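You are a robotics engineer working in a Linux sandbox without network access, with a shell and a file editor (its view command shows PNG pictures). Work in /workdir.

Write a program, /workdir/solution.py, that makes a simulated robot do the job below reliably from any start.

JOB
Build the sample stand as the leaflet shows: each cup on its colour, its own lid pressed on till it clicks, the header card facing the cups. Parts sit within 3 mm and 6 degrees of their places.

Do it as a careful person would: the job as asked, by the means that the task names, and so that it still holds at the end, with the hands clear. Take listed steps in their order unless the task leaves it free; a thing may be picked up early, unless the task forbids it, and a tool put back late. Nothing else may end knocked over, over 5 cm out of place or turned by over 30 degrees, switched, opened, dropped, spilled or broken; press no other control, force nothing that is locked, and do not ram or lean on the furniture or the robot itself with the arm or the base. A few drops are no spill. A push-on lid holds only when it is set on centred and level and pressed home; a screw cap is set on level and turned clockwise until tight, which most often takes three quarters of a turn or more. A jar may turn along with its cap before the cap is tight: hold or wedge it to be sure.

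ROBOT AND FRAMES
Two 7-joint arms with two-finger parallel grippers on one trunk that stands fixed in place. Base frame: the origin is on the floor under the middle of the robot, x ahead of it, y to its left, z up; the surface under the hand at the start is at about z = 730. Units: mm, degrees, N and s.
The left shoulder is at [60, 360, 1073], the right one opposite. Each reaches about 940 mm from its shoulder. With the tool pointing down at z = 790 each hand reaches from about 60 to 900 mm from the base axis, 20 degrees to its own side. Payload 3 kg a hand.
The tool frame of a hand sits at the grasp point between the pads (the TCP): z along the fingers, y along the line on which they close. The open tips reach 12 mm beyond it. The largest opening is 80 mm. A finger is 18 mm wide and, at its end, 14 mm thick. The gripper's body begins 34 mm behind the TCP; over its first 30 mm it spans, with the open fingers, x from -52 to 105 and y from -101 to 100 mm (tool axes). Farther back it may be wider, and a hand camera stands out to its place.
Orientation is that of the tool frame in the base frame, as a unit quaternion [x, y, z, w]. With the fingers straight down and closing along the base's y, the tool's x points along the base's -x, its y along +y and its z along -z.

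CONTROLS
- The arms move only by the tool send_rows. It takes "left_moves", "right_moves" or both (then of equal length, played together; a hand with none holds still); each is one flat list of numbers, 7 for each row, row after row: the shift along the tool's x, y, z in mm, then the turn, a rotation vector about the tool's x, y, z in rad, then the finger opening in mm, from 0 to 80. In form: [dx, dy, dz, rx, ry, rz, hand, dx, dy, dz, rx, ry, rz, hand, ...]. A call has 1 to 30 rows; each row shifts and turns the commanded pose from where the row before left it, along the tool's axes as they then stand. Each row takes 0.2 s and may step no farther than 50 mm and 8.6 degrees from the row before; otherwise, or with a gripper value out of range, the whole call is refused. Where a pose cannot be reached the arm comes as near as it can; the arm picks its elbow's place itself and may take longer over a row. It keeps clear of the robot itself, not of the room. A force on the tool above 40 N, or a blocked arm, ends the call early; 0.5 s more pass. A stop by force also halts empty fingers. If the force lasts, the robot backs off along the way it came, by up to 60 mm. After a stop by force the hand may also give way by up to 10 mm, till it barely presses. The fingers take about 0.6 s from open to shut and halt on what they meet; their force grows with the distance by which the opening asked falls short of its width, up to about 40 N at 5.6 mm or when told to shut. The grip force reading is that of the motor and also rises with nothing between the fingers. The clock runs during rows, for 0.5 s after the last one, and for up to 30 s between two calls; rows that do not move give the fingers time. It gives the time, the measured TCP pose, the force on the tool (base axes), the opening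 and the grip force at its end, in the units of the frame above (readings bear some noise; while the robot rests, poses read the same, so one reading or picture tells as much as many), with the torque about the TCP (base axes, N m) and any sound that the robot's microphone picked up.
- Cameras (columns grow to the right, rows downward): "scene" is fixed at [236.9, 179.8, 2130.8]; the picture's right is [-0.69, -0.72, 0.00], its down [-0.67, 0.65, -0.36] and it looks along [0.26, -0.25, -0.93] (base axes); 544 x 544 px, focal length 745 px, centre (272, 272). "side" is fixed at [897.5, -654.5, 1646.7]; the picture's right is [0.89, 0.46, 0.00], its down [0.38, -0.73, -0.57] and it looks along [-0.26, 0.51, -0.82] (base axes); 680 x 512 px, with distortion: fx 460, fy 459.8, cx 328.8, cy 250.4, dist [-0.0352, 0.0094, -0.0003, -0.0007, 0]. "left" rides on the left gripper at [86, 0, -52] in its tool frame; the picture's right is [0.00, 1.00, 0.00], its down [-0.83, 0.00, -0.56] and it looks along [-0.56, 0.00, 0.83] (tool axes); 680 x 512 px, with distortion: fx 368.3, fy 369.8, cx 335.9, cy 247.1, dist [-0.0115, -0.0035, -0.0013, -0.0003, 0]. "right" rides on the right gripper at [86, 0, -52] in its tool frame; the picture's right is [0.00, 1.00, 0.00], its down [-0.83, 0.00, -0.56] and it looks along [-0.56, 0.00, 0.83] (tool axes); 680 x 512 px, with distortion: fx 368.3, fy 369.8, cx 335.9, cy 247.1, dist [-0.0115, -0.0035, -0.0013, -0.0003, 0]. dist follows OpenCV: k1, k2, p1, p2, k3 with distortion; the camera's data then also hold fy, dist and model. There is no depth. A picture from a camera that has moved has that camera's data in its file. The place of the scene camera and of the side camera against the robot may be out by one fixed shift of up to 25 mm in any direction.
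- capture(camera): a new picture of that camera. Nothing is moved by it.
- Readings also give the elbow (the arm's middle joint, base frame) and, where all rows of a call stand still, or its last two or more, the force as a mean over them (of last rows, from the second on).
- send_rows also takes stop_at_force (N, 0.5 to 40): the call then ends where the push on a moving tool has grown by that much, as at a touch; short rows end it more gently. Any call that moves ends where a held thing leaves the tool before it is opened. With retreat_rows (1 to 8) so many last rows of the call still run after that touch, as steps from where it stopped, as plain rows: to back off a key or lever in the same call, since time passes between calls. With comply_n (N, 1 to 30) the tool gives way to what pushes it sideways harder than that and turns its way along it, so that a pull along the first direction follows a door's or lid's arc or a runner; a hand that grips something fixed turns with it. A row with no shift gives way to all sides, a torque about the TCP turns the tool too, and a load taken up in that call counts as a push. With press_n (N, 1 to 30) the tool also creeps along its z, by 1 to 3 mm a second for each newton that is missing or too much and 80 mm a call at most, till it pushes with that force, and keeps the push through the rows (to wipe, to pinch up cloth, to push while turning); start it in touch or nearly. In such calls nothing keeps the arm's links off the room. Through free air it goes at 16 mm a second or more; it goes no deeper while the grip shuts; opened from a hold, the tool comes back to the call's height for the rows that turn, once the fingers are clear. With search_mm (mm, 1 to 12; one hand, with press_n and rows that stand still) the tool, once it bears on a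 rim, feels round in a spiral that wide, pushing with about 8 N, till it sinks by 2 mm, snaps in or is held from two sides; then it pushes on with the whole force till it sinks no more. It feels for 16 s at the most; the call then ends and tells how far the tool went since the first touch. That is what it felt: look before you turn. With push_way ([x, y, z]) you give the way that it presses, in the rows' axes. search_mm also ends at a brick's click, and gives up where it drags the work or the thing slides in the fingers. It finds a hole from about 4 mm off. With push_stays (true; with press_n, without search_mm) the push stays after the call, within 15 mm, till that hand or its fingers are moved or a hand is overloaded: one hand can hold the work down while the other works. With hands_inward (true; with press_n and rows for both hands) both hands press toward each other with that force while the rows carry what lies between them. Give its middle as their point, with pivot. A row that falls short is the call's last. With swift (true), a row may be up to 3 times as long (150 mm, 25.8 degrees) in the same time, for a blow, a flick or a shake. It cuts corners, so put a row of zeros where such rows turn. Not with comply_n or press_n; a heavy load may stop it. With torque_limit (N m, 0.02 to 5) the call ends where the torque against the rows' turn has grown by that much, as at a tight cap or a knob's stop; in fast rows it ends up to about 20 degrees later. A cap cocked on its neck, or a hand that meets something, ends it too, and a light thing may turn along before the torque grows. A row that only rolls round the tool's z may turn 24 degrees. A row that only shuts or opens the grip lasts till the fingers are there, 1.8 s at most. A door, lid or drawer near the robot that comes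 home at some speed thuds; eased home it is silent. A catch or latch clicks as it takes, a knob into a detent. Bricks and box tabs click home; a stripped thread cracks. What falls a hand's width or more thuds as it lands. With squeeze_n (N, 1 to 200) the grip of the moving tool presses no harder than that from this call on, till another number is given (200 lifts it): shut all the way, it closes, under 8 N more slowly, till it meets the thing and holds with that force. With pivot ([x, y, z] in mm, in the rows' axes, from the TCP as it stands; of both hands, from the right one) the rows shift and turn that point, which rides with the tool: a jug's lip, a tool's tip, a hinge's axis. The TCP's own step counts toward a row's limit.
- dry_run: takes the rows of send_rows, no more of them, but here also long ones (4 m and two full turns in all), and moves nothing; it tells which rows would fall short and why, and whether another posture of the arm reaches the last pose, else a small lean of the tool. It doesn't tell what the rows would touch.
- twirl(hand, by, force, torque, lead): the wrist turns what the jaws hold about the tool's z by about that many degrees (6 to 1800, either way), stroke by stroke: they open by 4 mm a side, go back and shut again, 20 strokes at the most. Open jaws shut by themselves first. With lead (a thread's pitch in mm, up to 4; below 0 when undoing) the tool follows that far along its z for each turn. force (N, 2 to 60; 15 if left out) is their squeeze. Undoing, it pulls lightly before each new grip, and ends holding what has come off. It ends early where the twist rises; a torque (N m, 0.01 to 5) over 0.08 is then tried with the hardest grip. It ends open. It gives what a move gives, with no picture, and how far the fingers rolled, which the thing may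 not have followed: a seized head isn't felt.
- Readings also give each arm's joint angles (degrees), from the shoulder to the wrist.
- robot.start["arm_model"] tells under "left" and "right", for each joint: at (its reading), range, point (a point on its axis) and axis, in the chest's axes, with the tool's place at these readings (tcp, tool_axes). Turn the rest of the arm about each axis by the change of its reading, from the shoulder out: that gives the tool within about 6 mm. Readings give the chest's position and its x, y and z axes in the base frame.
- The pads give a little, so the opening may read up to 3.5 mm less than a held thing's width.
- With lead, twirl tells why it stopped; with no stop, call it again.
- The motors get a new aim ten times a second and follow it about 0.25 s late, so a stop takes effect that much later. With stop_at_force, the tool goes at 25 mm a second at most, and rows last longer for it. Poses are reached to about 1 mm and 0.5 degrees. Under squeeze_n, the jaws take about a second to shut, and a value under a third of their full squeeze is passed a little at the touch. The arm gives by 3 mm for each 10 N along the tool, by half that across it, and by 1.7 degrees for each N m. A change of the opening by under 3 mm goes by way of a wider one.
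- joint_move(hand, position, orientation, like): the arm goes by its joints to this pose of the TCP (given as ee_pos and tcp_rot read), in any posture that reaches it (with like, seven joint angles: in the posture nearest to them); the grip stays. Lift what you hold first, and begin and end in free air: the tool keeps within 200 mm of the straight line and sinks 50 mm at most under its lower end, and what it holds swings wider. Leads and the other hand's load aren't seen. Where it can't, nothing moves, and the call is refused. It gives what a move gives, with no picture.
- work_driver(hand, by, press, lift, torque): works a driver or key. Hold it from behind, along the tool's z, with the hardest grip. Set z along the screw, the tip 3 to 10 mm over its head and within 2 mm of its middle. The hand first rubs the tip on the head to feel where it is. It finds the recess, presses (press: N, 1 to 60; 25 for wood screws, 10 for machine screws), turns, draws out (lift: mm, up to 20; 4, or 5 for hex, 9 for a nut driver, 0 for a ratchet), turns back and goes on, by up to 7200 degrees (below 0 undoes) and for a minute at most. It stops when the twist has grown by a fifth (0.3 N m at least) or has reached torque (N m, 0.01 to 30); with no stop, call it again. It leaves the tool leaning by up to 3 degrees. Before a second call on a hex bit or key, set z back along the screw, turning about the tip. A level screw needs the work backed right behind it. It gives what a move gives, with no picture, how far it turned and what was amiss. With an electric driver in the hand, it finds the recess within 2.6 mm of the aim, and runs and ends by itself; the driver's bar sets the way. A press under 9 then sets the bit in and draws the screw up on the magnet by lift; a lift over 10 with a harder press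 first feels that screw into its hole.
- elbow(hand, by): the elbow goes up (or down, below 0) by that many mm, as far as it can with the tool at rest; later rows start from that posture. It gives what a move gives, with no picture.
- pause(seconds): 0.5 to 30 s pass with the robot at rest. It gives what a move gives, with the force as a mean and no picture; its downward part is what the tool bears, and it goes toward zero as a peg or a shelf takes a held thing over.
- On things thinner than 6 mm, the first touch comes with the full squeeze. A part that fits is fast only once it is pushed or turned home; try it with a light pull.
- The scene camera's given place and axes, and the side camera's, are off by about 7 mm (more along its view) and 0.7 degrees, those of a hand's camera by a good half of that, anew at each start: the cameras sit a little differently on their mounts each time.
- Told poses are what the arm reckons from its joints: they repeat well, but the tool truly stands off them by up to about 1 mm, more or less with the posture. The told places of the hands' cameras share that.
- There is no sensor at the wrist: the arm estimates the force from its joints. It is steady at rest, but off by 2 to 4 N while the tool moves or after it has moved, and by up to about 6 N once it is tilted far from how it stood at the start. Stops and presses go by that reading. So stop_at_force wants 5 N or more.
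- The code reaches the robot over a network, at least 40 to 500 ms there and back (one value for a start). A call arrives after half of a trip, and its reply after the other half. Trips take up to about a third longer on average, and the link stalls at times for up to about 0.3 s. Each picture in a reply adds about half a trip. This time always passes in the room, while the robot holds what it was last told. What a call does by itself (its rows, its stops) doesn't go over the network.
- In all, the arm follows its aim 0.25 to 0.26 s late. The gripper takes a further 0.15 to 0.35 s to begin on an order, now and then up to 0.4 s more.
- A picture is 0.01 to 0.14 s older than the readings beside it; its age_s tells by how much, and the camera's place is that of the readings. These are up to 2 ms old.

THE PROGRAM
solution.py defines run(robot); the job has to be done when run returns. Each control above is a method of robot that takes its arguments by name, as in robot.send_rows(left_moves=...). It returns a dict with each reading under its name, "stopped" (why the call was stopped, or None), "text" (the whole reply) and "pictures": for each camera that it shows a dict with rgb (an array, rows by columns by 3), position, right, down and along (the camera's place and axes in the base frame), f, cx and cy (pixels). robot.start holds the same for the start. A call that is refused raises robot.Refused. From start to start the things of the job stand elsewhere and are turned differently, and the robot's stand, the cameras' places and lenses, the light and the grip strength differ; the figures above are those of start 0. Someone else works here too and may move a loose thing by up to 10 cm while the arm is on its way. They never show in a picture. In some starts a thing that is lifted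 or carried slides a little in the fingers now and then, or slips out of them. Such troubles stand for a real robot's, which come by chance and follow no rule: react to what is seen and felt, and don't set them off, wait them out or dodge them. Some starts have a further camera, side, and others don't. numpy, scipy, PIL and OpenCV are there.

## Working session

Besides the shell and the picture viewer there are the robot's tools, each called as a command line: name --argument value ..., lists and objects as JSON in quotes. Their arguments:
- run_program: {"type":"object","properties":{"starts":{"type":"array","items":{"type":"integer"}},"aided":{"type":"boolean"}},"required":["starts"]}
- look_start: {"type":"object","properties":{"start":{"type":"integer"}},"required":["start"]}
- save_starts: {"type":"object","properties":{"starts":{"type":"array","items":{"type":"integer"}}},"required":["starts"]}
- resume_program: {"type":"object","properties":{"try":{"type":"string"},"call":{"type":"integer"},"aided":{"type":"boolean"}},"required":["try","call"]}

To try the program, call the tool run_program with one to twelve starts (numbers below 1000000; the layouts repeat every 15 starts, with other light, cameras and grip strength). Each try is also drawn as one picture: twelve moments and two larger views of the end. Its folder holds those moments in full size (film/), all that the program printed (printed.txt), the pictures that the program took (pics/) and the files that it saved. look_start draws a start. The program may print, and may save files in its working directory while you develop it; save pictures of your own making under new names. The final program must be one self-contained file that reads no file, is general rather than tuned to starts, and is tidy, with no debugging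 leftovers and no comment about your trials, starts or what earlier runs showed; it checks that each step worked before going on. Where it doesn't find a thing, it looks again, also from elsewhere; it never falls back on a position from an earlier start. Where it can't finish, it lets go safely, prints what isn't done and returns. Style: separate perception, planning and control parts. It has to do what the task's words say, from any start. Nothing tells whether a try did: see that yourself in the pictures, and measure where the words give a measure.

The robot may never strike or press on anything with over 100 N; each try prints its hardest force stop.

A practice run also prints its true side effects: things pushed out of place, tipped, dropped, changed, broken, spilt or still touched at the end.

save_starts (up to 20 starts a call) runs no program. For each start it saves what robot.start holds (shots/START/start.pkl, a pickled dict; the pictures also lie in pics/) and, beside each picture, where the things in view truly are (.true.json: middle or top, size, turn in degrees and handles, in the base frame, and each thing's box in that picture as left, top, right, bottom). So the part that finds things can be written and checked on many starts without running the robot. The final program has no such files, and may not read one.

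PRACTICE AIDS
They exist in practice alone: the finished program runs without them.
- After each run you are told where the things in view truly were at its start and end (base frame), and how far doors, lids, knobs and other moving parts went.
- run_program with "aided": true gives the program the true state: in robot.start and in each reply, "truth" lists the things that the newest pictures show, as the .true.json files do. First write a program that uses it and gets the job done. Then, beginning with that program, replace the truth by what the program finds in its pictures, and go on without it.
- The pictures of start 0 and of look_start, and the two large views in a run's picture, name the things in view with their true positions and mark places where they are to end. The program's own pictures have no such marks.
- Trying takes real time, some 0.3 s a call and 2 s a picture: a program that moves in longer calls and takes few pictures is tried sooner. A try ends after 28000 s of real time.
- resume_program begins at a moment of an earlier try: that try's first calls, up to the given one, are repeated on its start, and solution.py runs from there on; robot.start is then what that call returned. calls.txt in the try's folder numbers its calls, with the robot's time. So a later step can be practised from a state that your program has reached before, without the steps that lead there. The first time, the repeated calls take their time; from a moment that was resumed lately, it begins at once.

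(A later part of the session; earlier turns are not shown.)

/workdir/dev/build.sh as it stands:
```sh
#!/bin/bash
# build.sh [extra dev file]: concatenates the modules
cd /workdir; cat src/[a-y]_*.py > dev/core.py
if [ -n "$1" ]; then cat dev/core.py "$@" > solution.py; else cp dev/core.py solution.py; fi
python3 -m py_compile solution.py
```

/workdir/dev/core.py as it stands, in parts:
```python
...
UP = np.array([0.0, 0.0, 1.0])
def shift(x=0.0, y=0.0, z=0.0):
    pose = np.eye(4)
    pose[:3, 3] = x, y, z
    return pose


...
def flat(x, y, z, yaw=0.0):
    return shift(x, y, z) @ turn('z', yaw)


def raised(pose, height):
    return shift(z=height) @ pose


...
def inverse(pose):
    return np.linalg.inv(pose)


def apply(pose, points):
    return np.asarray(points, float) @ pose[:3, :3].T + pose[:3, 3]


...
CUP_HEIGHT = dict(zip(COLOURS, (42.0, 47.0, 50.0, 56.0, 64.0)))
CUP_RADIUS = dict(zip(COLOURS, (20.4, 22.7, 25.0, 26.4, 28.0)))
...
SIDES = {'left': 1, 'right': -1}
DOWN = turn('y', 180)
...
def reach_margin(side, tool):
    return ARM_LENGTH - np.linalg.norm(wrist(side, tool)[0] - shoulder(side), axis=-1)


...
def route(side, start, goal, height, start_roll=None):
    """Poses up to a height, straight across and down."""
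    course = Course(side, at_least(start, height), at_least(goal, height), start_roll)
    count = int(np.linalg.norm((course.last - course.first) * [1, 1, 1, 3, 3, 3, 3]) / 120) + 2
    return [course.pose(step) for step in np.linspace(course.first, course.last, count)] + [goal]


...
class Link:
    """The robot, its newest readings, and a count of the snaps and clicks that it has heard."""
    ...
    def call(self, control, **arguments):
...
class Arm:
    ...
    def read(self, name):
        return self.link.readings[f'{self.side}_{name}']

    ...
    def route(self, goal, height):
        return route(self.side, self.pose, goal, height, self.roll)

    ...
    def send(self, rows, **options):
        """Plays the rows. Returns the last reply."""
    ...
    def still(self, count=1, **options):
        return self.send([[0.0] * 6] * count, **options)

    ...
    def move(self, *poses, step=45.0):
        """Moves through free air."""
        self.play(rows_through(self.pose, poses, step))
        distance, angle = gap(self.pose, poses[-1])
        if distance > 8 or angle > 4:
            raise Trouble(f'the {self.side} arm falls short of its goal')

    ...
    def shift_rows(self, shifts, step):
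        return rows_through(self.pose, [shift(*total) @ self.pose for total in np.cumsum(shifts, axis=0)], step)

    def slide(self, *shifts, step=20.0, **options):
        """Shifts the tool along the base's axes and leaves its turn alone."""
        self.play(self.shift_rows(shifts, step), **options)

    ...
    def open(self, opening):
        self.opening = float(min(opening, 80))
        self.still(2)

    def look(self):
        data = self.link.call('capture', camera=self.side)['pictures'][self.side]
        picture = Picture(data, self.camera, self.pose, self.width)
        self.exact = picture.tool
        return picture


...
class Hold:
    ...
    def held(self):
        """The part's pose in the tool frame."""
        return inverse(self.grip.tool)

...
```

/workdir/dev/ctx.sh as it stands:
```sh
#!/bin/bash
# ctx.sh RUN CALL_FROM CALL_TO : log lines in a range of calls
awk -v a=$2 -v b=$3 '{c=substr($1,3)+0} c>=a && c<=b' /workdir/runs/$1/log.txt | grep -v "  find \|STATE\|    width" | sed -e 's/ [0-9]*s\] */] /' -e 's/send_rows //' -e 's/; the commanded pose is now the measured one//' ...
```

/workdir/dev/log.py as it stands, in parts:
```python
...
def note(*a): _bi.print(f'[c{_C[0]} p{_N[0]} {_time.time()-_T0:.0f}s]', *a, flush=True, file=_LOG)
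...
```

```bash
cd /workdir; cat dev/x3.py | head -40; for r in runs/03[34]_*; do echo "== $r"; cut -c1-200 $r/printed.txt | head -24;  grep -v "  shut\|feel" $r/log.txt | sed 's/^\[[^]]*\] //; s/  */ /g' | cut -c1-200 | head -30; done
```

```text
def run(robot):
    link = Link(robot); out = []
    for side, pos in (('left', (590, 60, 900)), ('right', (560, -150, 880))):
        arm = Arm(link, side)
        goal = flat(*pos, -30 * SIDES[side]) @ DOWN
        arm.move(*route(side, arm.pose, raised(goal, 14), 950)); arm.move(goal)
        rad = (goal[:3, 3] - shoulder(side)) * [1, 1, 0]; rad /= np.linalg.norm(rad); tan = np.cross(UP, rad)
        def rec(E):
            e = untwist(arm.pose @ inverse(goal)); d = (arm.pose - goal)[:3, 3]
            E.append([d @ rad, d @ tan, d[2], *e[3:], *arm.read('joint angles')])
        def rel(*ds): arm.send([[*(np.array(d) @ goal[:3, :3]), 0, 0, 0] for d in ds])
        E = []
        for k in range(5): rel(8 * UP, -8 * UP); rec(E)
        out.append((side, 'repeat', np.array(E))); E = []
        for k in range(6): rel(8 * UP + (goal - arm.pose)[:3, 3], -8 * UP); rec(E)
        out.append((side, 'pos1', np.array(E))); E = []
        for k in range(8): rel(0.2 * tan); rec(E)
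        for k in range(8): rel(-0.2 * tan); rec(E)
        out.append((side, 'tansteps', np.array(E))); E = []
        for k in range(6): rel(0.2 * rad); rec(E)
        for k in range(6): rel(-0.2 * rad); rec(E)
        out.append((side, 'radsteps', np.array(E))); E = []
        for k in range(16): arm.send([[0, 0, 0, np.radians(0.1 if k < 8 else -0.1), 0, 0]]); rec(E)
        out.append((side, 'rotsteps', np.array(E))); E = []
        arm.move(*route(side, arm.pose, mirrored(side, *PARKING), 950))
    _pk.dump(out, open('settle.pkl', 'wb'))
== runs/033_start13
Traceback (most recent call last):
  File "solution.py", line 2466, in run
    trial(arm, colour, squeeze, dent, 26)
    ~~~~~^^^^^^^^^^^^^^^^^^^^^^^^^^^^^^^^
  File "solution.py", line 2454, in trial
    line.append(f"{rep['time_s'] - t0:.1f}:{D - arm.width:.1f}({arm.read('finger_force')})" + ('CRACK' if 'crack' in rep['text'] else ''))
                   ~~~^^^^^^^^^^
KeyError: 'time_s'
['stopped', 'text', 'every row is in reach', 'truth', 'pictures'] every row is in reach
== runs/034_start13
yellow sq 1 dent 5 | 2.2:0.6(0.6) 7.9:0.6(0.7) 9.0:0.6(0.8) 10.1:0.6(1.0) 11.2:0.6(0.4) 12.3:0.6(1.3) 13.4:0.6(0.3)
yellow sq 1 dent 3 | 2.2:2.6(1.7) 7.9:2.8(1.2) 9.0:2.8(1.0) 10.1:2.8(1.2) 11.2:2.8(1.0) 12.3:2.8(1.1) 13.4:2.8(1.0)
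yellow sq 1 dent 99 | 3.0:2.6(0.8) 8.7:2.6(1.4) 9.7:2.6(1.0) 10.8:2.6(1.6) 11.9:2.6(1.1) 13.0:2.6(1.3) 14.1:2.6(1.1)
 send_rows {'squeeze_n': 200} stopped in row 1 (left hand): the held thing left the tool; the commanded pose is now the measured one
yellow sq 200 dent 3 | 1.6:0.1(2.7)S 7.3:2.8(1.5) 8.4:2.8(1.1) 9.5:2.8(1.6) 10.6:2.8(0.6) 11.7:2.8(1.3) 12.8:2.8(1.4)
red sq 1 dent 5 | 2.8:2.6(1.7) 8.8:2.6(1.1) 9.9:2.6(1.4) 11.0:2.6(1.3) 12.1:2.6(0.1) 13.2:2.6(1.5) 14.3:2.6(1.3)
 send_rows {'squeeze_n': 1} stopped in row 1 (left hand): the held thing left the tool; the commanded pose is now the measured one
red sq 1 dent 3 | 3.4:3.1(0.9)S 9.1:3.1(1.1) 10.3:3.1(1.1) 11.3:3.1(0.8) 12.4:3.1(1.5) 13.5:3.1(1.3) 14.6:3.1(1.8)
red sq 1 dent 99 | 2.4:1.7(0.3) 8.3:1.7(1.0) 9.4:1.7(1.1) 10.5:1.7(1.2) 11.6:1.7(1.3) 12.7:1.7(1.4) 13.8:1.7(0.7)
 send_rows {'squeeze_n': 200} stopped in row 1 (left hand): the held thing left the tool; the commanded pose is now the measured one
red sq 200 dent 3 | 1.6:3.3(0.0)S 7.4:2.9(1.6) 8.5:2.6(1.7) 9.6:2.9(1.5) 10.7:2.9(1.5) 11.8:2.9(1.7) 12.9:2.6(1.8)
```

```bash
cd /workdir; cat > dev/x8.py <<'EOF'
def run(robot):
    link = Link(robot); arms = {s: Arm(link, s) for s in SIDES}
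    truth = {t['name']: t for t in robot.start['truth']}
    rng = np.random.default_rng(int(abs(robot.start['left_ee_pos'][0]) * 10))
    def where(arm, colour):
        rep = link.call('capture', camera=arm.side)
        t = [t for t in rep['truth'] if t['name'] == f'{colour} sample cup'][0]
        return np.array(t['centre']) + [0, 0, CUP_HEIGHT[colour] / 2], t['tilt']
    for colour in ('red', 'green', 'yellow', 'blue', 'black'):
        top = np.array(truth[f'{colour} sample cup']['centre']) + [0, 0, CUP_HEIGHT[colour] / 2]
        side = 'left' if top[1] > 0 else 'right'
        arm, D = arms[side], 2 * CUP_RADIUS[colour]
        if reach_margin(side, shift(*top) @ DOWN) < 8: continue
        arm.opening = D + 14
        try:
            arm.move(*arm.route(flat(*top + [0, 0, 50]) @ DOWN, 950))
            top, _ = where(arm, colour)
            for i, (depth, dent) in enumerate(MODES):
                yaw = (-40, 20, -10, 50, -70, 80, 5, -55, 35, -25)[i % 10]
                off = rng.uniform(-1, 1, 3) * [1, 1.2, 0.4 * (depth > 5)]
                tool = flat(*top - [0, 0, depth], yaw) @ DOWN @ shift(*off)
                arm.move(raised(tool, 6), tool, step=15)
                before = apply(inverse(arm.pose), top)
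                arm.opening = D - dent
                stops = 'S' if arm.still(2, squeeze_n=200)['stopped'] else ''
                link.call('pause', seconds=0.5)
                w, f = arm.width, arm.read('finger_force')
                stops += 'L' if arm.send(arm.shift_rows([15 * UP], 8))['stopped'] else ''
                stops += 'M' if arm.send(arm.shift_rows([[30, 0, 0], [-30, 30, 0], [0, -30, 0]], 43))['stopped'] else ''
                p, tilt = where(arm, colour); held = apply(inverse(arm.pose), p)
                if p[2] < 733 + CUP_HEIGHT[colour]: stops += ' NOTHELD'
                else: arm.send(arm.shift_rows([(730 + CUP_HEIGHT[colour] - (2 if depth > 5 else 0) - p[2]) * UP], 5))
                arm.open(D + 14)
                top, tilt2 = where(arm, colour); after = apply(inverse(arm.pose), top)
                note('RESULT', colour, before.round(1), f'd {D - w:.1f} f {f}', stops, 'held', held.round(1), tilt, 'after', after[1].round(1), tilt2 or '', 'STUCK' if abs(after[1]) > 4 else '')
                if abs(after[1]) > 4 or tilt2 > 5:
                    arm.look(); arm.open(D - 2); arm.open(D + 14); arm.slide(15 * UP); top, tilt2 = where(arm, colour)
                    if tilt2 > 5 or top[2] > 733 + CUP_HEIGHT[colour]: note('RESULT RIGID'); break
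            arm.open(80); arm.slide(150 * UP)
        except Trouble as t: note('RESULT', t); arm.open(80); arm.send(arm.shift_rows([150 * UP], 30))
MODES = [(14, 3.6)] * 6 + [(-3, 1.6), (-1.5, 1.6), (0, 1.6), (1.5, 1.6)]
EOF
dev/build.sh dev/log.py dev/x8.py
```

```text
(no output)
```

run_program --starts '[13,18]' --aided true

```text
start 13: the program ran to its end; ended at 572 s after 466 calls; force stops 0; side effects: none; picture: runs/042_start13/film.png
truly, at the start (base frame, mm): sample stand base middle [598.0, -102.0, 741.0], turned -85.0 degrees; holed shelf middle [712.0, -85.0, 734.0], turned -90.0 degrees; wooden upright middle [633.0, 283.0, 758.0], turned -149.0 degrees; dark cross peg middle [752.0, -319.0, 734.0], turned -46.0 degrees; wooden upright middle [799.0, -39.0, 758.0], turned -47.0 degrees; dark cross peg middle [789.0, -254.0, 734.0], turned 127.0 degrees; header card middle [877.0, -358.0, 793.0], turned -87.0 degrees; yellow sample cup middle [561.0, 238.0, 751.0], turned -127.0 degrees; green sample cup middle [451.0, -64.0, 753.0], turned 86.0 degrees; red sample cup middle [719.0, 290.0, 755.0], turned -108.0 degrees; blue sample cup middle [437.0, 162.0, 758.0], turned 128.0 degrees; black sample cup middle [695.0, 180.0, 762.0], turned 161.0 degrees; yellow cup lid middle [368.0, -167.0, 737.0], turned 56.0 degrees; green cup lid middle [739.0, -402.0, 737.0], turned 13.0 degrees; red cup lid middle [646.0, -390.0, 737.0], turned 62.0 degrees; blue cup lid middle [399.0, -288.0, 737.0], turned 150.0 degrees
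truly, at the end (base frame, mm): sample stand base middle [598.0, -102.0, 741.0], turned -85.0 degrees; holed shelf middle [712.0, -85.0, 734.0], turned -90.0 degrees; wooden upright middle [633.0, 283.0, 758.0], turned -149.0 degrees; dark cross peg middle [752.0, -319.0, 734.0], turned -46.0 degrees; wooden upright middle [799.0, -39.0, 758.0], turned -47.0 degrees; dark cross peg middle [789.0, -254.0, 734.0], turned 127.0 degrees; header card middle [877.0, -358.0, 793.0], turned -87.0 degrees; yellow sample cup middle [557.0, 244.0, 751.0], turned -130.0 degrees; green sample cup middle [452.0, -69.0, 753.0], turned 85.0 degrees; red sample cup middle [706.0, 295.0, 755.0], turned -122.0 degrees; blue sample cup middle [423.0, 162.0, 758.0], turned 130.0 degrees; black sample cup middle [681.0, 192.0, 762.0], turned 159.0 degrees; yellow cup lid middle [368.0, -167.0, 737.0], turned 56.0 degrees; green cup lid middle [739.0, -402.0, 737.0], turned 13.0 degrees; red cup lid middle [646.0, -390.0, 737.0], turned 62.0 degrees; blue cup lid middle [399.0, -288.0, 737.0], turned 150.0 degrees

start 18: the program ran to its end; ended at 272 s after 228 calls; force stops 1, the hardest at 71 N; side effects: none; picture: runs/042_start18/film.png
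truly, at the start (base frame, mm): sample stand base middle [452.0, -13.0, 741.0], turned 38.0 degrees; holed shelf middle [712.0, -85.0, 734.0], turned -90.0 degrees; wooden upright middle [572.0, 215.0, 758.0], turned 72.0 degrees; dark cross peg middle [650.0, -223.0, 734.0], turned -164.0 degrees; wooden upright middle [778.0, 227.0, 758.0], turned -130.0 degrees; dark cross peg middle [695.0, -331.0, 734.0], turned 6.0 degrees; header card middle [879.0, -357.0, 793.0], turned -120.0 degrees; yellow sample cup middle [866.0, 247.0, 751.0], turned 37.0 degrees; green sample cup middle [695.0, 166.0, 753.0], turned -137.0 degrees; red sample cup middle [788.0, 79.0, 755.0], turned -168.0 degrees; blue sample cup middle [661.0, 270.0, 758.0], turned 51.0 degrees; black sample cup middle [480.0, 229.0, 762.0], turned 129.0 degrees; yellow cup lid middle [454.0, -283.0, 737.0], turned 89.0 degrees; green cup lid middle [665.0, -462.0, 737.0], turned 79.0 degrees; red cup lid middle [512.0, -460.0, 737.0], turned 46.0 degrees; blue cup lid middle [767.0, -334.0, 737.0], turned -66.0 degrees
truly, at the end (base frame, mm): sample stand base middle [452.0, -13.0, 741.0], turned 38.0 degrees; holed shelf middle [712.0, -85.0, 734.0], turned -90.0 degrees; wooden upright middle [572.0, 215.0, 758.0], turned 72.0 degrees; dark cross peg middle [650.0, -223.0, 734.0], turned -164.0 degrees; wooden upright middle [778.0, 227.0, 758.0], turned -130.0 degrees; dark cross peg middle [695.0, -331.0, 734.0], turned 6.0 degrees; header card middle [879.0, -357.0, 793.0], turned -120.0 degrees; yellow sample cup middle [866.0, 247.0, 751.0], turned 37.0 degrees; green sample cup middle [695.0, 166.0, 753.0], turned -137.0 degrees; red sample cup middle [823.0, 83.0, 755.0], turned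 -165.0 degrees; blue sample cup middle [663.0, 272.0, 758.0], turned 50.0 degrees; black sample cup middle [483.0, 234.0, 762.0], turned 125.0 degrees; yellow cup lid middle [454.0, -283.0, 737.0], turned 89.0 degrees; green cup lid middle [665.0, -462.0, 737.0], turned 79.0 degrees; red cup lid middle [512.0, -460.0, 737.0], turned 46.0 degrees; blue cup lid middle [767.0, -334.0, 737.0], turned -66.0 degrees
```

```bash
cd /workdir; for r in runs/042_*; do echo "== $r"; grep -h "RESULT" $r/log.txt | sed 's/^\[[^]]*\] RESULT//; s/  */ /g' | cut -c1-130 ; done
```

```text
== runs/042_start13
 red [ 0.1 0.5 -14.7] d 4.0 f 0.0 held [ -0.7 -0.4 -11. ] 0 after -0.3 
 red [ -0.1 0.4 -13.9] d 4.0 f 0.1 held [ 0.5 0.7 -11. ] 0 after 0.5 
 red [ 0.1 -0.8 -13.8] d 4.0 f 0.0 held [ 0. -0.9 -10.2] 0 after 0.4 
 red [ -0.8 1.2 -13.5] d 4.0 f 0.1 held [-0.5 0.6 -8.6] 0 after 0.8 
 red [ 1.2 0.6 -13.2] d 4.0 f 0.1 held [ 0.6 -0.4 -8.5] 0 after 0.3 
 red [ 0.6 1.2 -14.6] d 4.0 f 0.2 held [ 1.2 0.4 -7.2] 0 after 0.2 
 red [-0.2 0.2 3.5] d 1.7 f 1.2 S held [-0.6 0.7 3.8] 0 after 0.9 
 red [-0. -1. 1.3] d 1.5 f 1.2 S held [-0. 0.2 1.6] 1 after -0.3 
 red [0.2 0.1 0.7] d 1.2 f 0.9 held [ 0.6 -0. 0.2] 1 after 0.4 
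 red [-0.7 -0. -1.8] d 0.8 f 2.3 NOTHELD held [12.5 -2.7 13. ] 0 after -1.8 
 green [ -0.2 -0.3 -13.7] d 3.3 f 0.1 held [-0.5 -0.2 -8.9] 0 after -0.1 
 green [ -1.1 -0.1 -14.5] d 3.3 f 0.2 held [ 0.1 -1.4 -8.7] 0 after -0.6 
 green [ -0.9 0.8 -13.6] d 3.3 f 0.1 held [-1.2 0.3 -8.4] 0 after -0.1 
 green [ -0.6 1.4 -13.9] d 3.3 f 0.0 held [-1.1 0.3 -7.7] 0 after 0.1 
 green [ 0.9 -0.2 -13.1] d 3.3 f 0.0 held [ 0.4 0.1 -7.7] 0 after 0.3 
 green [ -0.1 0.6 -13.5] d 3.3 f 0.0 held [ 0. -0.5 -8.5] 0 after -0.3 
 green [0.4 0.5 3.3] d 1.2 f 1.6 held [0.2 0.2 2.5] 0 after -0.5 
 green [-0.2 1.5 1.5] d 1.2 f 1.1 held [-0.9 -0.1 2.9] 0 after 0.5 
 green [-0.4 1.2 -0.8] d 1.5 f 1.4 held [ 0.3 0.2 -1.6] 0 after -0.0 
 green [-0.1 0.9 -1.7] d 1.2 f 0.7 held [-0.7 -0.8 -2.1] 0 after 0.1 
 yellow [ 0.9 -0.8 -14.7] d 3.3 f 0.0 held [ 1.3 0.4 -8.1] 0 after -0.2 
 yellow [ 0.2 -0.9 -14.3] d 3.3 f 0.1 held [ 0.1 -0.3 -7.8] 1 after 0.5 
 yellow [ 0.9 -0.2 -13.4] d 3.3 f 0.1 held [ 0.2 -0.5 -8.9] 0 after 0.5 
 yellow [ -0.3 -0.9 -13.4] d 3.3 f 0.1 held [ 0.4 1.1 -8.1] 1 after 1.0 
 yellow [ 1.8 -0.2 -15. ] d 3.3 f 0.0 held [ 1.5 0. -7.2] 0 after -1.1 
 yellow [ 0.3 1.6 -12.8] d 3.3 f 0.0 held [ 0.8 0.8 -7.6] 0 after 0.8 
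 yellow [-0.3 -0.9 2.8] d 1.2 f 1.1 held [-0.1 -0. 3.3] 0 after -0.0 
 yellow [-0.5 0. 1.9] d 1.5 f 0.5 held [ 0.1 -1.8 2.3] 0 after 0.1 
 yellow [-0.2 -0.6 -0.3] d 1.2 f 0.8 held [-0.4 0.9 -0.6] 1 after 0.7 
 yellow [-0.5 0. -1.7] d 1.2 f 0.4 held [ 0.1 0.5 -1.1] 0 after 0.2 
 blue [ -0.3 0.1 -13.2] d 3.1 f 0.1 held [ 0.4 0. -8.6] 3 after 0.1 
 blue [ 0.4 -0.4 -14.1] d 3.1 f 0.1 held [ 1.5 -0. -7.7] 0 after 0.1 
 blue [ 0.2 0.1 -14.7] d 3.1 f 0.1 held [-0.3 -0.2 -7.4] 0 after 1.4 
 blue [ -0.7 -0.8 -13.8] d 3.1 f 0.0 held [-0.1 0.3 -8. ] 0 after 0.4 
 blue [ 0.3 -0.8 -14. ] d 3.1 f 0.1 held [-0. -1.9 -7.7] 0 after -1.6 
 blue [ 0.3 1. -13.4] d 3.1 f 0.1 held [ 0.9 0.5 -7.4] 0 after 0.3 
 blue [-0.1 -0.7 3.5] d 2.2 f 6.5 NOTHELD held [-0.3 0.2 18.1] 0 after 0.3 
 blue [-0. -0.6 1.7] d 1.3 f 1.8 held [-0.2 -0.8 2.9] 1 after 0.1 
 blue [-0.3 -0.6 0.4] d -1.7 f 0.1 L NOTHELD held [12.6 0.7 4. ] 0 after 0.8 
 blue [-0.6 -1.6 -1.7] d -12.5 f 0.1 held [-0.4 0.1 -0.2] 1 after 0.1 
 black [ 0.2 0. -13.4] d 3.6 f 0.0 held [ 0.2 0.5 -7.3] 1 after -0.3 
 black [ -0.2 -1.1 -14.1] d 3.6 f 0.1 held [-0.4 0.1 -7. ] 0 after 1.0 
 black [ -0.4 1.1 -13.8] d 3.6 f 0.0 held [ 2.2 0.1 -8.3] 5 after 1.1 
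 black [ 1.1 -0.2 -13.8] d 3.6 f 0.0 held [ 2.9 -0.7 -7.8] 0 after 0.0 
 black [ 1.2 1.2 -14. ] d 3.6 f 0.1 held [ 3.1 0.6 -7.8] 3 after -0.6 
 black [ -1.4 -1.2 -13.6] d 3.6 f 0.0 held [-1.2 0. -7.3] 0 after 1.0 
 black [-0.2 -0.1 2.2] d 1.3 f 0.9 held [-0.6 0.8 2.2] 0 after 0.4 
 black [-0.6 1.2 1.4] d -1.5 f 0.0 held [ 0.6 -1.2 2.9] 0 after 1.0 
 black [0.7 0.9 0.3] d -1.3 f 0.1 held [ 1. 0.6 -0.2] 0 after 0.3 
 black [ 0.7 -0.8 -1.8] d -1.3 f 0.1 NOTHELD held [ 6.3 1.4 13.5] 0 after 1.8 
== runs/042_start18
 red [ -0.4 0.5 -13.6] d 4.0 f 0.1 held [ 0.7 0.8 -11.6] 0 after 0.6 
 red [ 0.5 -1.7 -8. ] d 3.7 f 1.2 held [ 1.1 0.3 -7.8] 0 after 0.3 
 red [ 0.5 -0.2 -13.8] d 3.7 f 0.0 held [ 0. 0. -9.7] 0 after 1.0 
 red [ 0. 2.4 -11.7] d 3.7 f 0.1 held [ 1.5 0. -8. ] 0 after -0.0 
 the left arm was stopped in row 17 (left hand): the force on the tool passed its limit at 71 N (the readings are from after the s
 the left arm falls short of its goal
 blue [ 0.4 -0.5 -14.7] d 3.8 f 0.0 held [ 0.9 0.6 -11.7] 0 after 0.4 
 blue [ 0.1 1.3 -14.4] d 3.8 f 0.1 held [ -0.3 -0.1 -12.3] 0 after 0.6 
 blue [ 0.3 -0.2 -14.2] d 3.8 f 0.1 held [ -0.9 0.5 -12.5] 0 after 0.1 
 blue [ 0.5 0. -14.2] d 3.8 f 0.0 held [ 0.6 -0.7 -11.7] 0 after -0.3 
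 blue [ 1. 0.1 -14.7] d 3.8 f 0.1 held [ -1.1 -0.4 -12.2] 0 after 0.9 
 blue [ -0.7 -0.3 -14.4] d 3.8 f 0.1 held [ -0.3 -0.7 -12.1] 0 after 0.0 
 blue [0.1 1. 3.7] d 1.4 f 0.8 held [ 0.3 -0.4 3.6] 0 after -0.3 
 blue [0.2 0.8 2.4] d 1.4 f 0.1 NOTHELD held [ 0.1 0.7 17.3] 0 after 0.7 
 blue [-0.2 -1.3 0. ] d 1.4 f 0.2 NOTHELD held [ 0.8 -0.8 15.2] 0 after -0.1 
 blue [ 1.2 0.4 -0.6] d 1.4 f 0.0 NOTHELD held [ 0.4 0.3 13.7] 0 after 0.3 
 black [ 0.2 -1.7 -15.2] d 4.0 f 0.0 held [-0.8 0.5 -8.2] 0 after 0.7 
 black [ 0.5 0.6 -14. ] d 4.0 f 0.0 held [ 1.1 -1.1 -8.5] 0 after 0.4 
 black [ -0.6 -1.3 -13.5] d 4.0 f 0.1 held [-0.7 -0.4 -8.3] 0 after 0.3 
 black [ -0.9 -0.8 -14. ] d 4.0 f 0.1 held [-1.7 -0.6 -7.7] 0 after -0.1 
 black [ 0.3 0. -14. ] d 4.0 f 0.1 held [-0.1 -0.6 -8.1] 1 after 0.4 
 black [ 0.3 0.7 -14.9] d 4.0 f 0.2 held [ 1.1 0.2 -8.1] 0 after -0.1 
 black [-1. -1.2 2.2] d 1.4 f 1.1 held [-1. -0.6 2.3] 0 after 0.5 
 black [ 0.2 -0.7 1.4] d 1.0 f 0.7 held [0.6 0.3 1.3] 0 after 0.1 
 black [-0.5 0.6 0.3] d 1.6 f 1.0 held [-0.5 -0.5 0.8] 1 after -0.9 
 black [ 1.5 0.8 -1.6] d 1.0 f 1.1 NOTHELD held [ 1.7 -1. 13.7] 0 after -1.0 
```

```bash
cd /workdir; dev/ctx.sh 040_start24 120 520 150 | grep -v "still held\|see upright\|see shelf\|follow stand agree 0.[6-9].* moved \[ *-\?0\.[0-9]* *-\?0\.[0-9]* " | head -70; grep "find peg\|find stand" runs/040_start24/log.txt | cut -c1-120
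```

```text
[c120 p29] hand shelf agree 0.95/214 moved [-0.12 -0.07 -0.02 -0.05 0.15 -0.23]
[c120 p29] misfit shelf 1.38 [ 0.44 0.32 -0.12 -0. 0.03 0.27]
[c124 p30] misfit shelf 1.13 [0.39 0.19 0.02 0.06 0.01 0.24]
[c127 p30] TAKE peg right cost 8.8 at [521. -59. 743.] lean 0 roll -88 w 8.8 29 [-36.9, -26.8, 11.6, 153.2, 6.5, 53.8, -30.5]
[c130 p31] see peg agree 0.96/157 moved [ 0.15 0.07 0.06 0. 0. -0.15]
[c132 p31] settle [-0.23 0.36 -0.75 -0.1 0.12 0.21]
[c133 p31] feel short 0.35 F [-0.4 1.5 1.2]
[c135 p31] shut 0.0 0.7
[c135 p31] Trouble: the fingers missed the peg.
[c167 p38] SWING True left [-24.8, -27.2, -0.2, 154.3, -0.4, 52.5, -24.7]
[c182 p42] SWING True right [-8.0, -28.2, -17.4, 154.0, -10.1, 53.3, -17.2]
[c204 p49] TAKE peg right cost 11.5 at [538. -9. 743.] lean 0 roll -87 w 8.8 33 [-7.4, 21.5, 27.4, 106.2, -11.8, 55.4, -139.8]
[c207 p50] see peg agree 0.98/162 moved [-0.1 -0.02 0.12 0. 0. -0.02]
[c210 p50] settle [-0.58 -0.2 -0.2 -0. -0. -0.12]
[c211 p50] feel short -0.4 F [-0.1 1.2 -0.1]
[c213 p50] shut 0.0 18.6
[c213 p50] Trouble: the fingers missed the peg.
[c279 p68] TAKE peg right cost 0.2 at [504. -11. 743.] lean 0 roll -85 w 8.8 23 [-5.8, 20.7, 25.6, 106.7, -10.5, 54.7, -140.6]
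[c282 p69] see peg agree 0.82/124 moved [ 0.03 0.14 -0.07 0. 0. 0.22]
[c284 p69] settle [ 0.04 -0.64 0.52 0.34 -0.23 0.01]
[c285 p69] feel short 0.78 F [0.7 2.4 0.3]
[c287 p69] shut 8.3 24.9
[c289 p70] hand peg agree 0.92/95 moved [ 0.26 -0.03 -0.41 0.01 0.47 -0.15]
[c289 p70] lifted peg 8.3 24.6
[c292 p71] hand peg agree 0.87/95 moved [ 0.16 0.02 -0.07 0. 0.38 0. ]
[c295 p72] hand peg agree 0.89/95 moved [ 0.06 0.01 -0.03 -0.03 0.15 -0.01]
[c297 p72] settle [-0.08 -0.23 -0.16 -0.28 -0.13 0.11]
[c298 p72] feel short 0.16 F [ 4.1 -1.9 -0.6]
[c299 p73] hand peg agree 0.85/52 moved [ 0.07 -0.01 -0.06 -0.04 0.08 0.06]
[c299 p73] follow stand agree 0.74/292 moved [ 0.07 -1.2 0.08 -0. -0. -0.12]
[c300 p73] feel short 0.45 F [ 2. 0.4 -1. ]
[c301 p74] hand peg agree 0.86/57 moved [ 0.05 -0.03 -0.1 -0.03 0.06 0.06]
[c301 p74] follow stand agree 0.58/294 moved [ 0.04 -0.17 0.59 0. -0.01 -0.02]
[c302 p75] hand peg agree 0.86/57 moved [-0.01 -0.02 0.04 -0.02 -0.05 0.02]
[c302 p75] misfit peg 0.77 [-0.25 -0.34 0.55 -0.04 -0.4 -0.11]
[c306 p76] see peg agree 0.86/79 moved [ 0.68 -0.18 -0.14 0.25 0.13 0.8 ]
[c306 p76] misfit peg 1.41 [ 0.63 -0.22 1.09 0.2 -0.26 0.7 ]
[c306 p76] see peg agree 0.67/79 moved [-0.14 -0.11 -0. -0. -0. 0.18]
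[c307 p76] TAKE peg right cost 6.5 at [ 725. -153. 743.] lean 0 roll 56 w 8.8 33 [14.6, 28.3, 9.2, 114.8, -7.7, 36.3, 31.6]
[c310 p77] see peg agree 0.96/162 moved [ 0.02 0.16 0.13 -0. -0. -0.1 ]
[c312 p77] settle [-0.08 -0.33 0.31 0.41 0.02 0.22]
[c313 p77] feel short 0.09 F [-0.4 0. 1.9]
[c315 p77] shut 0.0 15.6
[c315 p77] Trouble: the fingers missed the peg.
[c357 p88] SWING True right [-6.8, -27.9, -18.6, 153.7, -10.3, 53.2, -17.3]
[c378 p95] see peg agree 0.89/1144 moved [-0. 0.78 -0.27 -0. -0.32 0.58]
[c379 p95] TAKE peg right cost 6.4 at [ 741. -168. 743.] lean 0 roll 79 w 8.8 26 [-6.6, 21.5, 26.7, 106.0, -11.6, 55.6, -139.8]
[c382 p96] see peg agree 0.84/157 moved [ 0.11 0.35 0.01 0. -0. -0.39]
[c384 p96] settle [-0.25 0.36 -0.6 -0.08 -0.22 0.2 ]
[c385 p96] feel short -0.3 F [ 1. 0.2 -0.2]
[c387 p96] shut 8.3 20.9
[c389 p97] hand peg agree 0.68/97 moved [0.2 0.1 0.5 0.01 2.24 0.36]
[c389 p97] lifted peg 8.3 21.4
[c392 p98] hand peg agree 0.71/97 moved [ 0.15 -0.14 -0.3 0.1 1. 0.1 ]
[c395 p99] hand peg agree 0.77/97 moved [ 0.09 -0. 0.03 0.05 -0.26 -0.03]
[c397 p99] feel short 0.52 F [-1.4 -0.1 0.5]
[c403 p99] TAKE peg left cost 0.0 at [452. -0. 743.] lean 0 roll -2 w 8.8 23 [-147.7, 46.5, 125.0, 151.2, -40.4, 65.9, 6.7]
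[c404 p99] SWING True left [-21.9, -27.4, -3.6, 154.1, -1.6, 52.8, -23.9]
[c407 p100] see peg agree 0.55/160 moved [ 0.08 0.95 -0.04 -0. 0. 1.32]
[c409 p100] settle [-0.13 0.35 0.45 0.16 0. -0.34]
[c410 p100] feel short 0.55 F [0.3 0.9 0.3]
[c412 p100] shut 8.3 23.8
[c414 p101] hand peg agree 0.90/126 moved [-0.24 0.21 -0.21 0.36 0.43 -0.23]
[c414 p101] lifted peg 8.3 23.1
[c416 p101] {} stopped in row 21 (left hand): the held thing left the tool
[c416 p101] SLIP peg at [395. 224. 744.] base frame [-154. -224. 15.] w 0.0
[c418 p102] hand peg agree 0.33/89 moved [-6.01 -0.1 3.02 -0.03 36.59 -0.24]
[c418 p102] Trouble: the peg is not in the fingers as it was taken.
[c486 p120] see peg agree 0.89/919 moved [ 0.07 1.18 -0.55 -0.21 -0. 0.49]
[c489 p120] TAKE peg left cost 0.0 at [415. 141. 743.] lean 0 roll 52 w 8.8 23 [-27.1, -26.6, 1.8, 153.8, 1.3, 52.8, -26.3]
[c50 p14 106s]   find stand 1.79 (array([611.7,  60.3, 730. ]), np.float64(-92.1))
[c50 p14 130s]   find peg 3.84 (array([501. , -48.2, 729.4]), np.float64(62.4))
[c50 p14 131s]   find peg 2.93 (array([ 725.6, -176.3,  729.4]), np.float64(1.5))
[c203 p49 402s]   find stand 1.81 (array([612. ,  60.9, 729.4]), np.float64(-92.3))
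[c203 p49 415s]   find peg 3.84 (array([518.7,   3.5, 729.4]), np.float64(57.3))
[c203 p49 415s]   find peg 3.4 (array([ 725.9, -176.2,  729.4]), np.float64(1.1))
[c278 p68 537s]   find stand 1.3 (array([612.2,  60.9, 729.4]), np.float64(-92.3))
[c278 p68 544s]   find peg 3.3 (array([481.3, -10.1, 729.4]), np.float64(87.8))
[c278 p68 545s]   find peg 3.13 (array([ 725.6, -176.3,  729.4]), np.float64(1.3))
[c378 p95 753s]   find stand 1.16 (array([612. ,  60.8, 729.4]), np.float64(-92.4))
[c378 p95 764s]   find peg 3.59 (array([ 760.5, -179.4,  729.4]), np.float64(59.0))
[c486 p120 940s]   find stand 1.0 (array([612. ,  60.7, 729.4]), np.float64(-92.4))
[c486 p120 951s]   find peg 3.47 (array([394.1, 150.7, 729.4]), np.float64(65.7))
[c658 p163 1283s]   find stand 0.25 (array([615.1,  61.2, 729.4]), np.float64(-92.4))
[c696 p173 1389s]   find stand 0.27 (array([615.4,  61. , 729.4]), np.float64(-92.5))
[c822 p206 1677s]   find stand 1.49 (array([612.1,  61.1, 729.4]), np.float64(-92.3))
[c1013 p247 2146s]   find stand 0.68 (array([577.2,  61.7, 729.4]), np.float64(-83.8))
```

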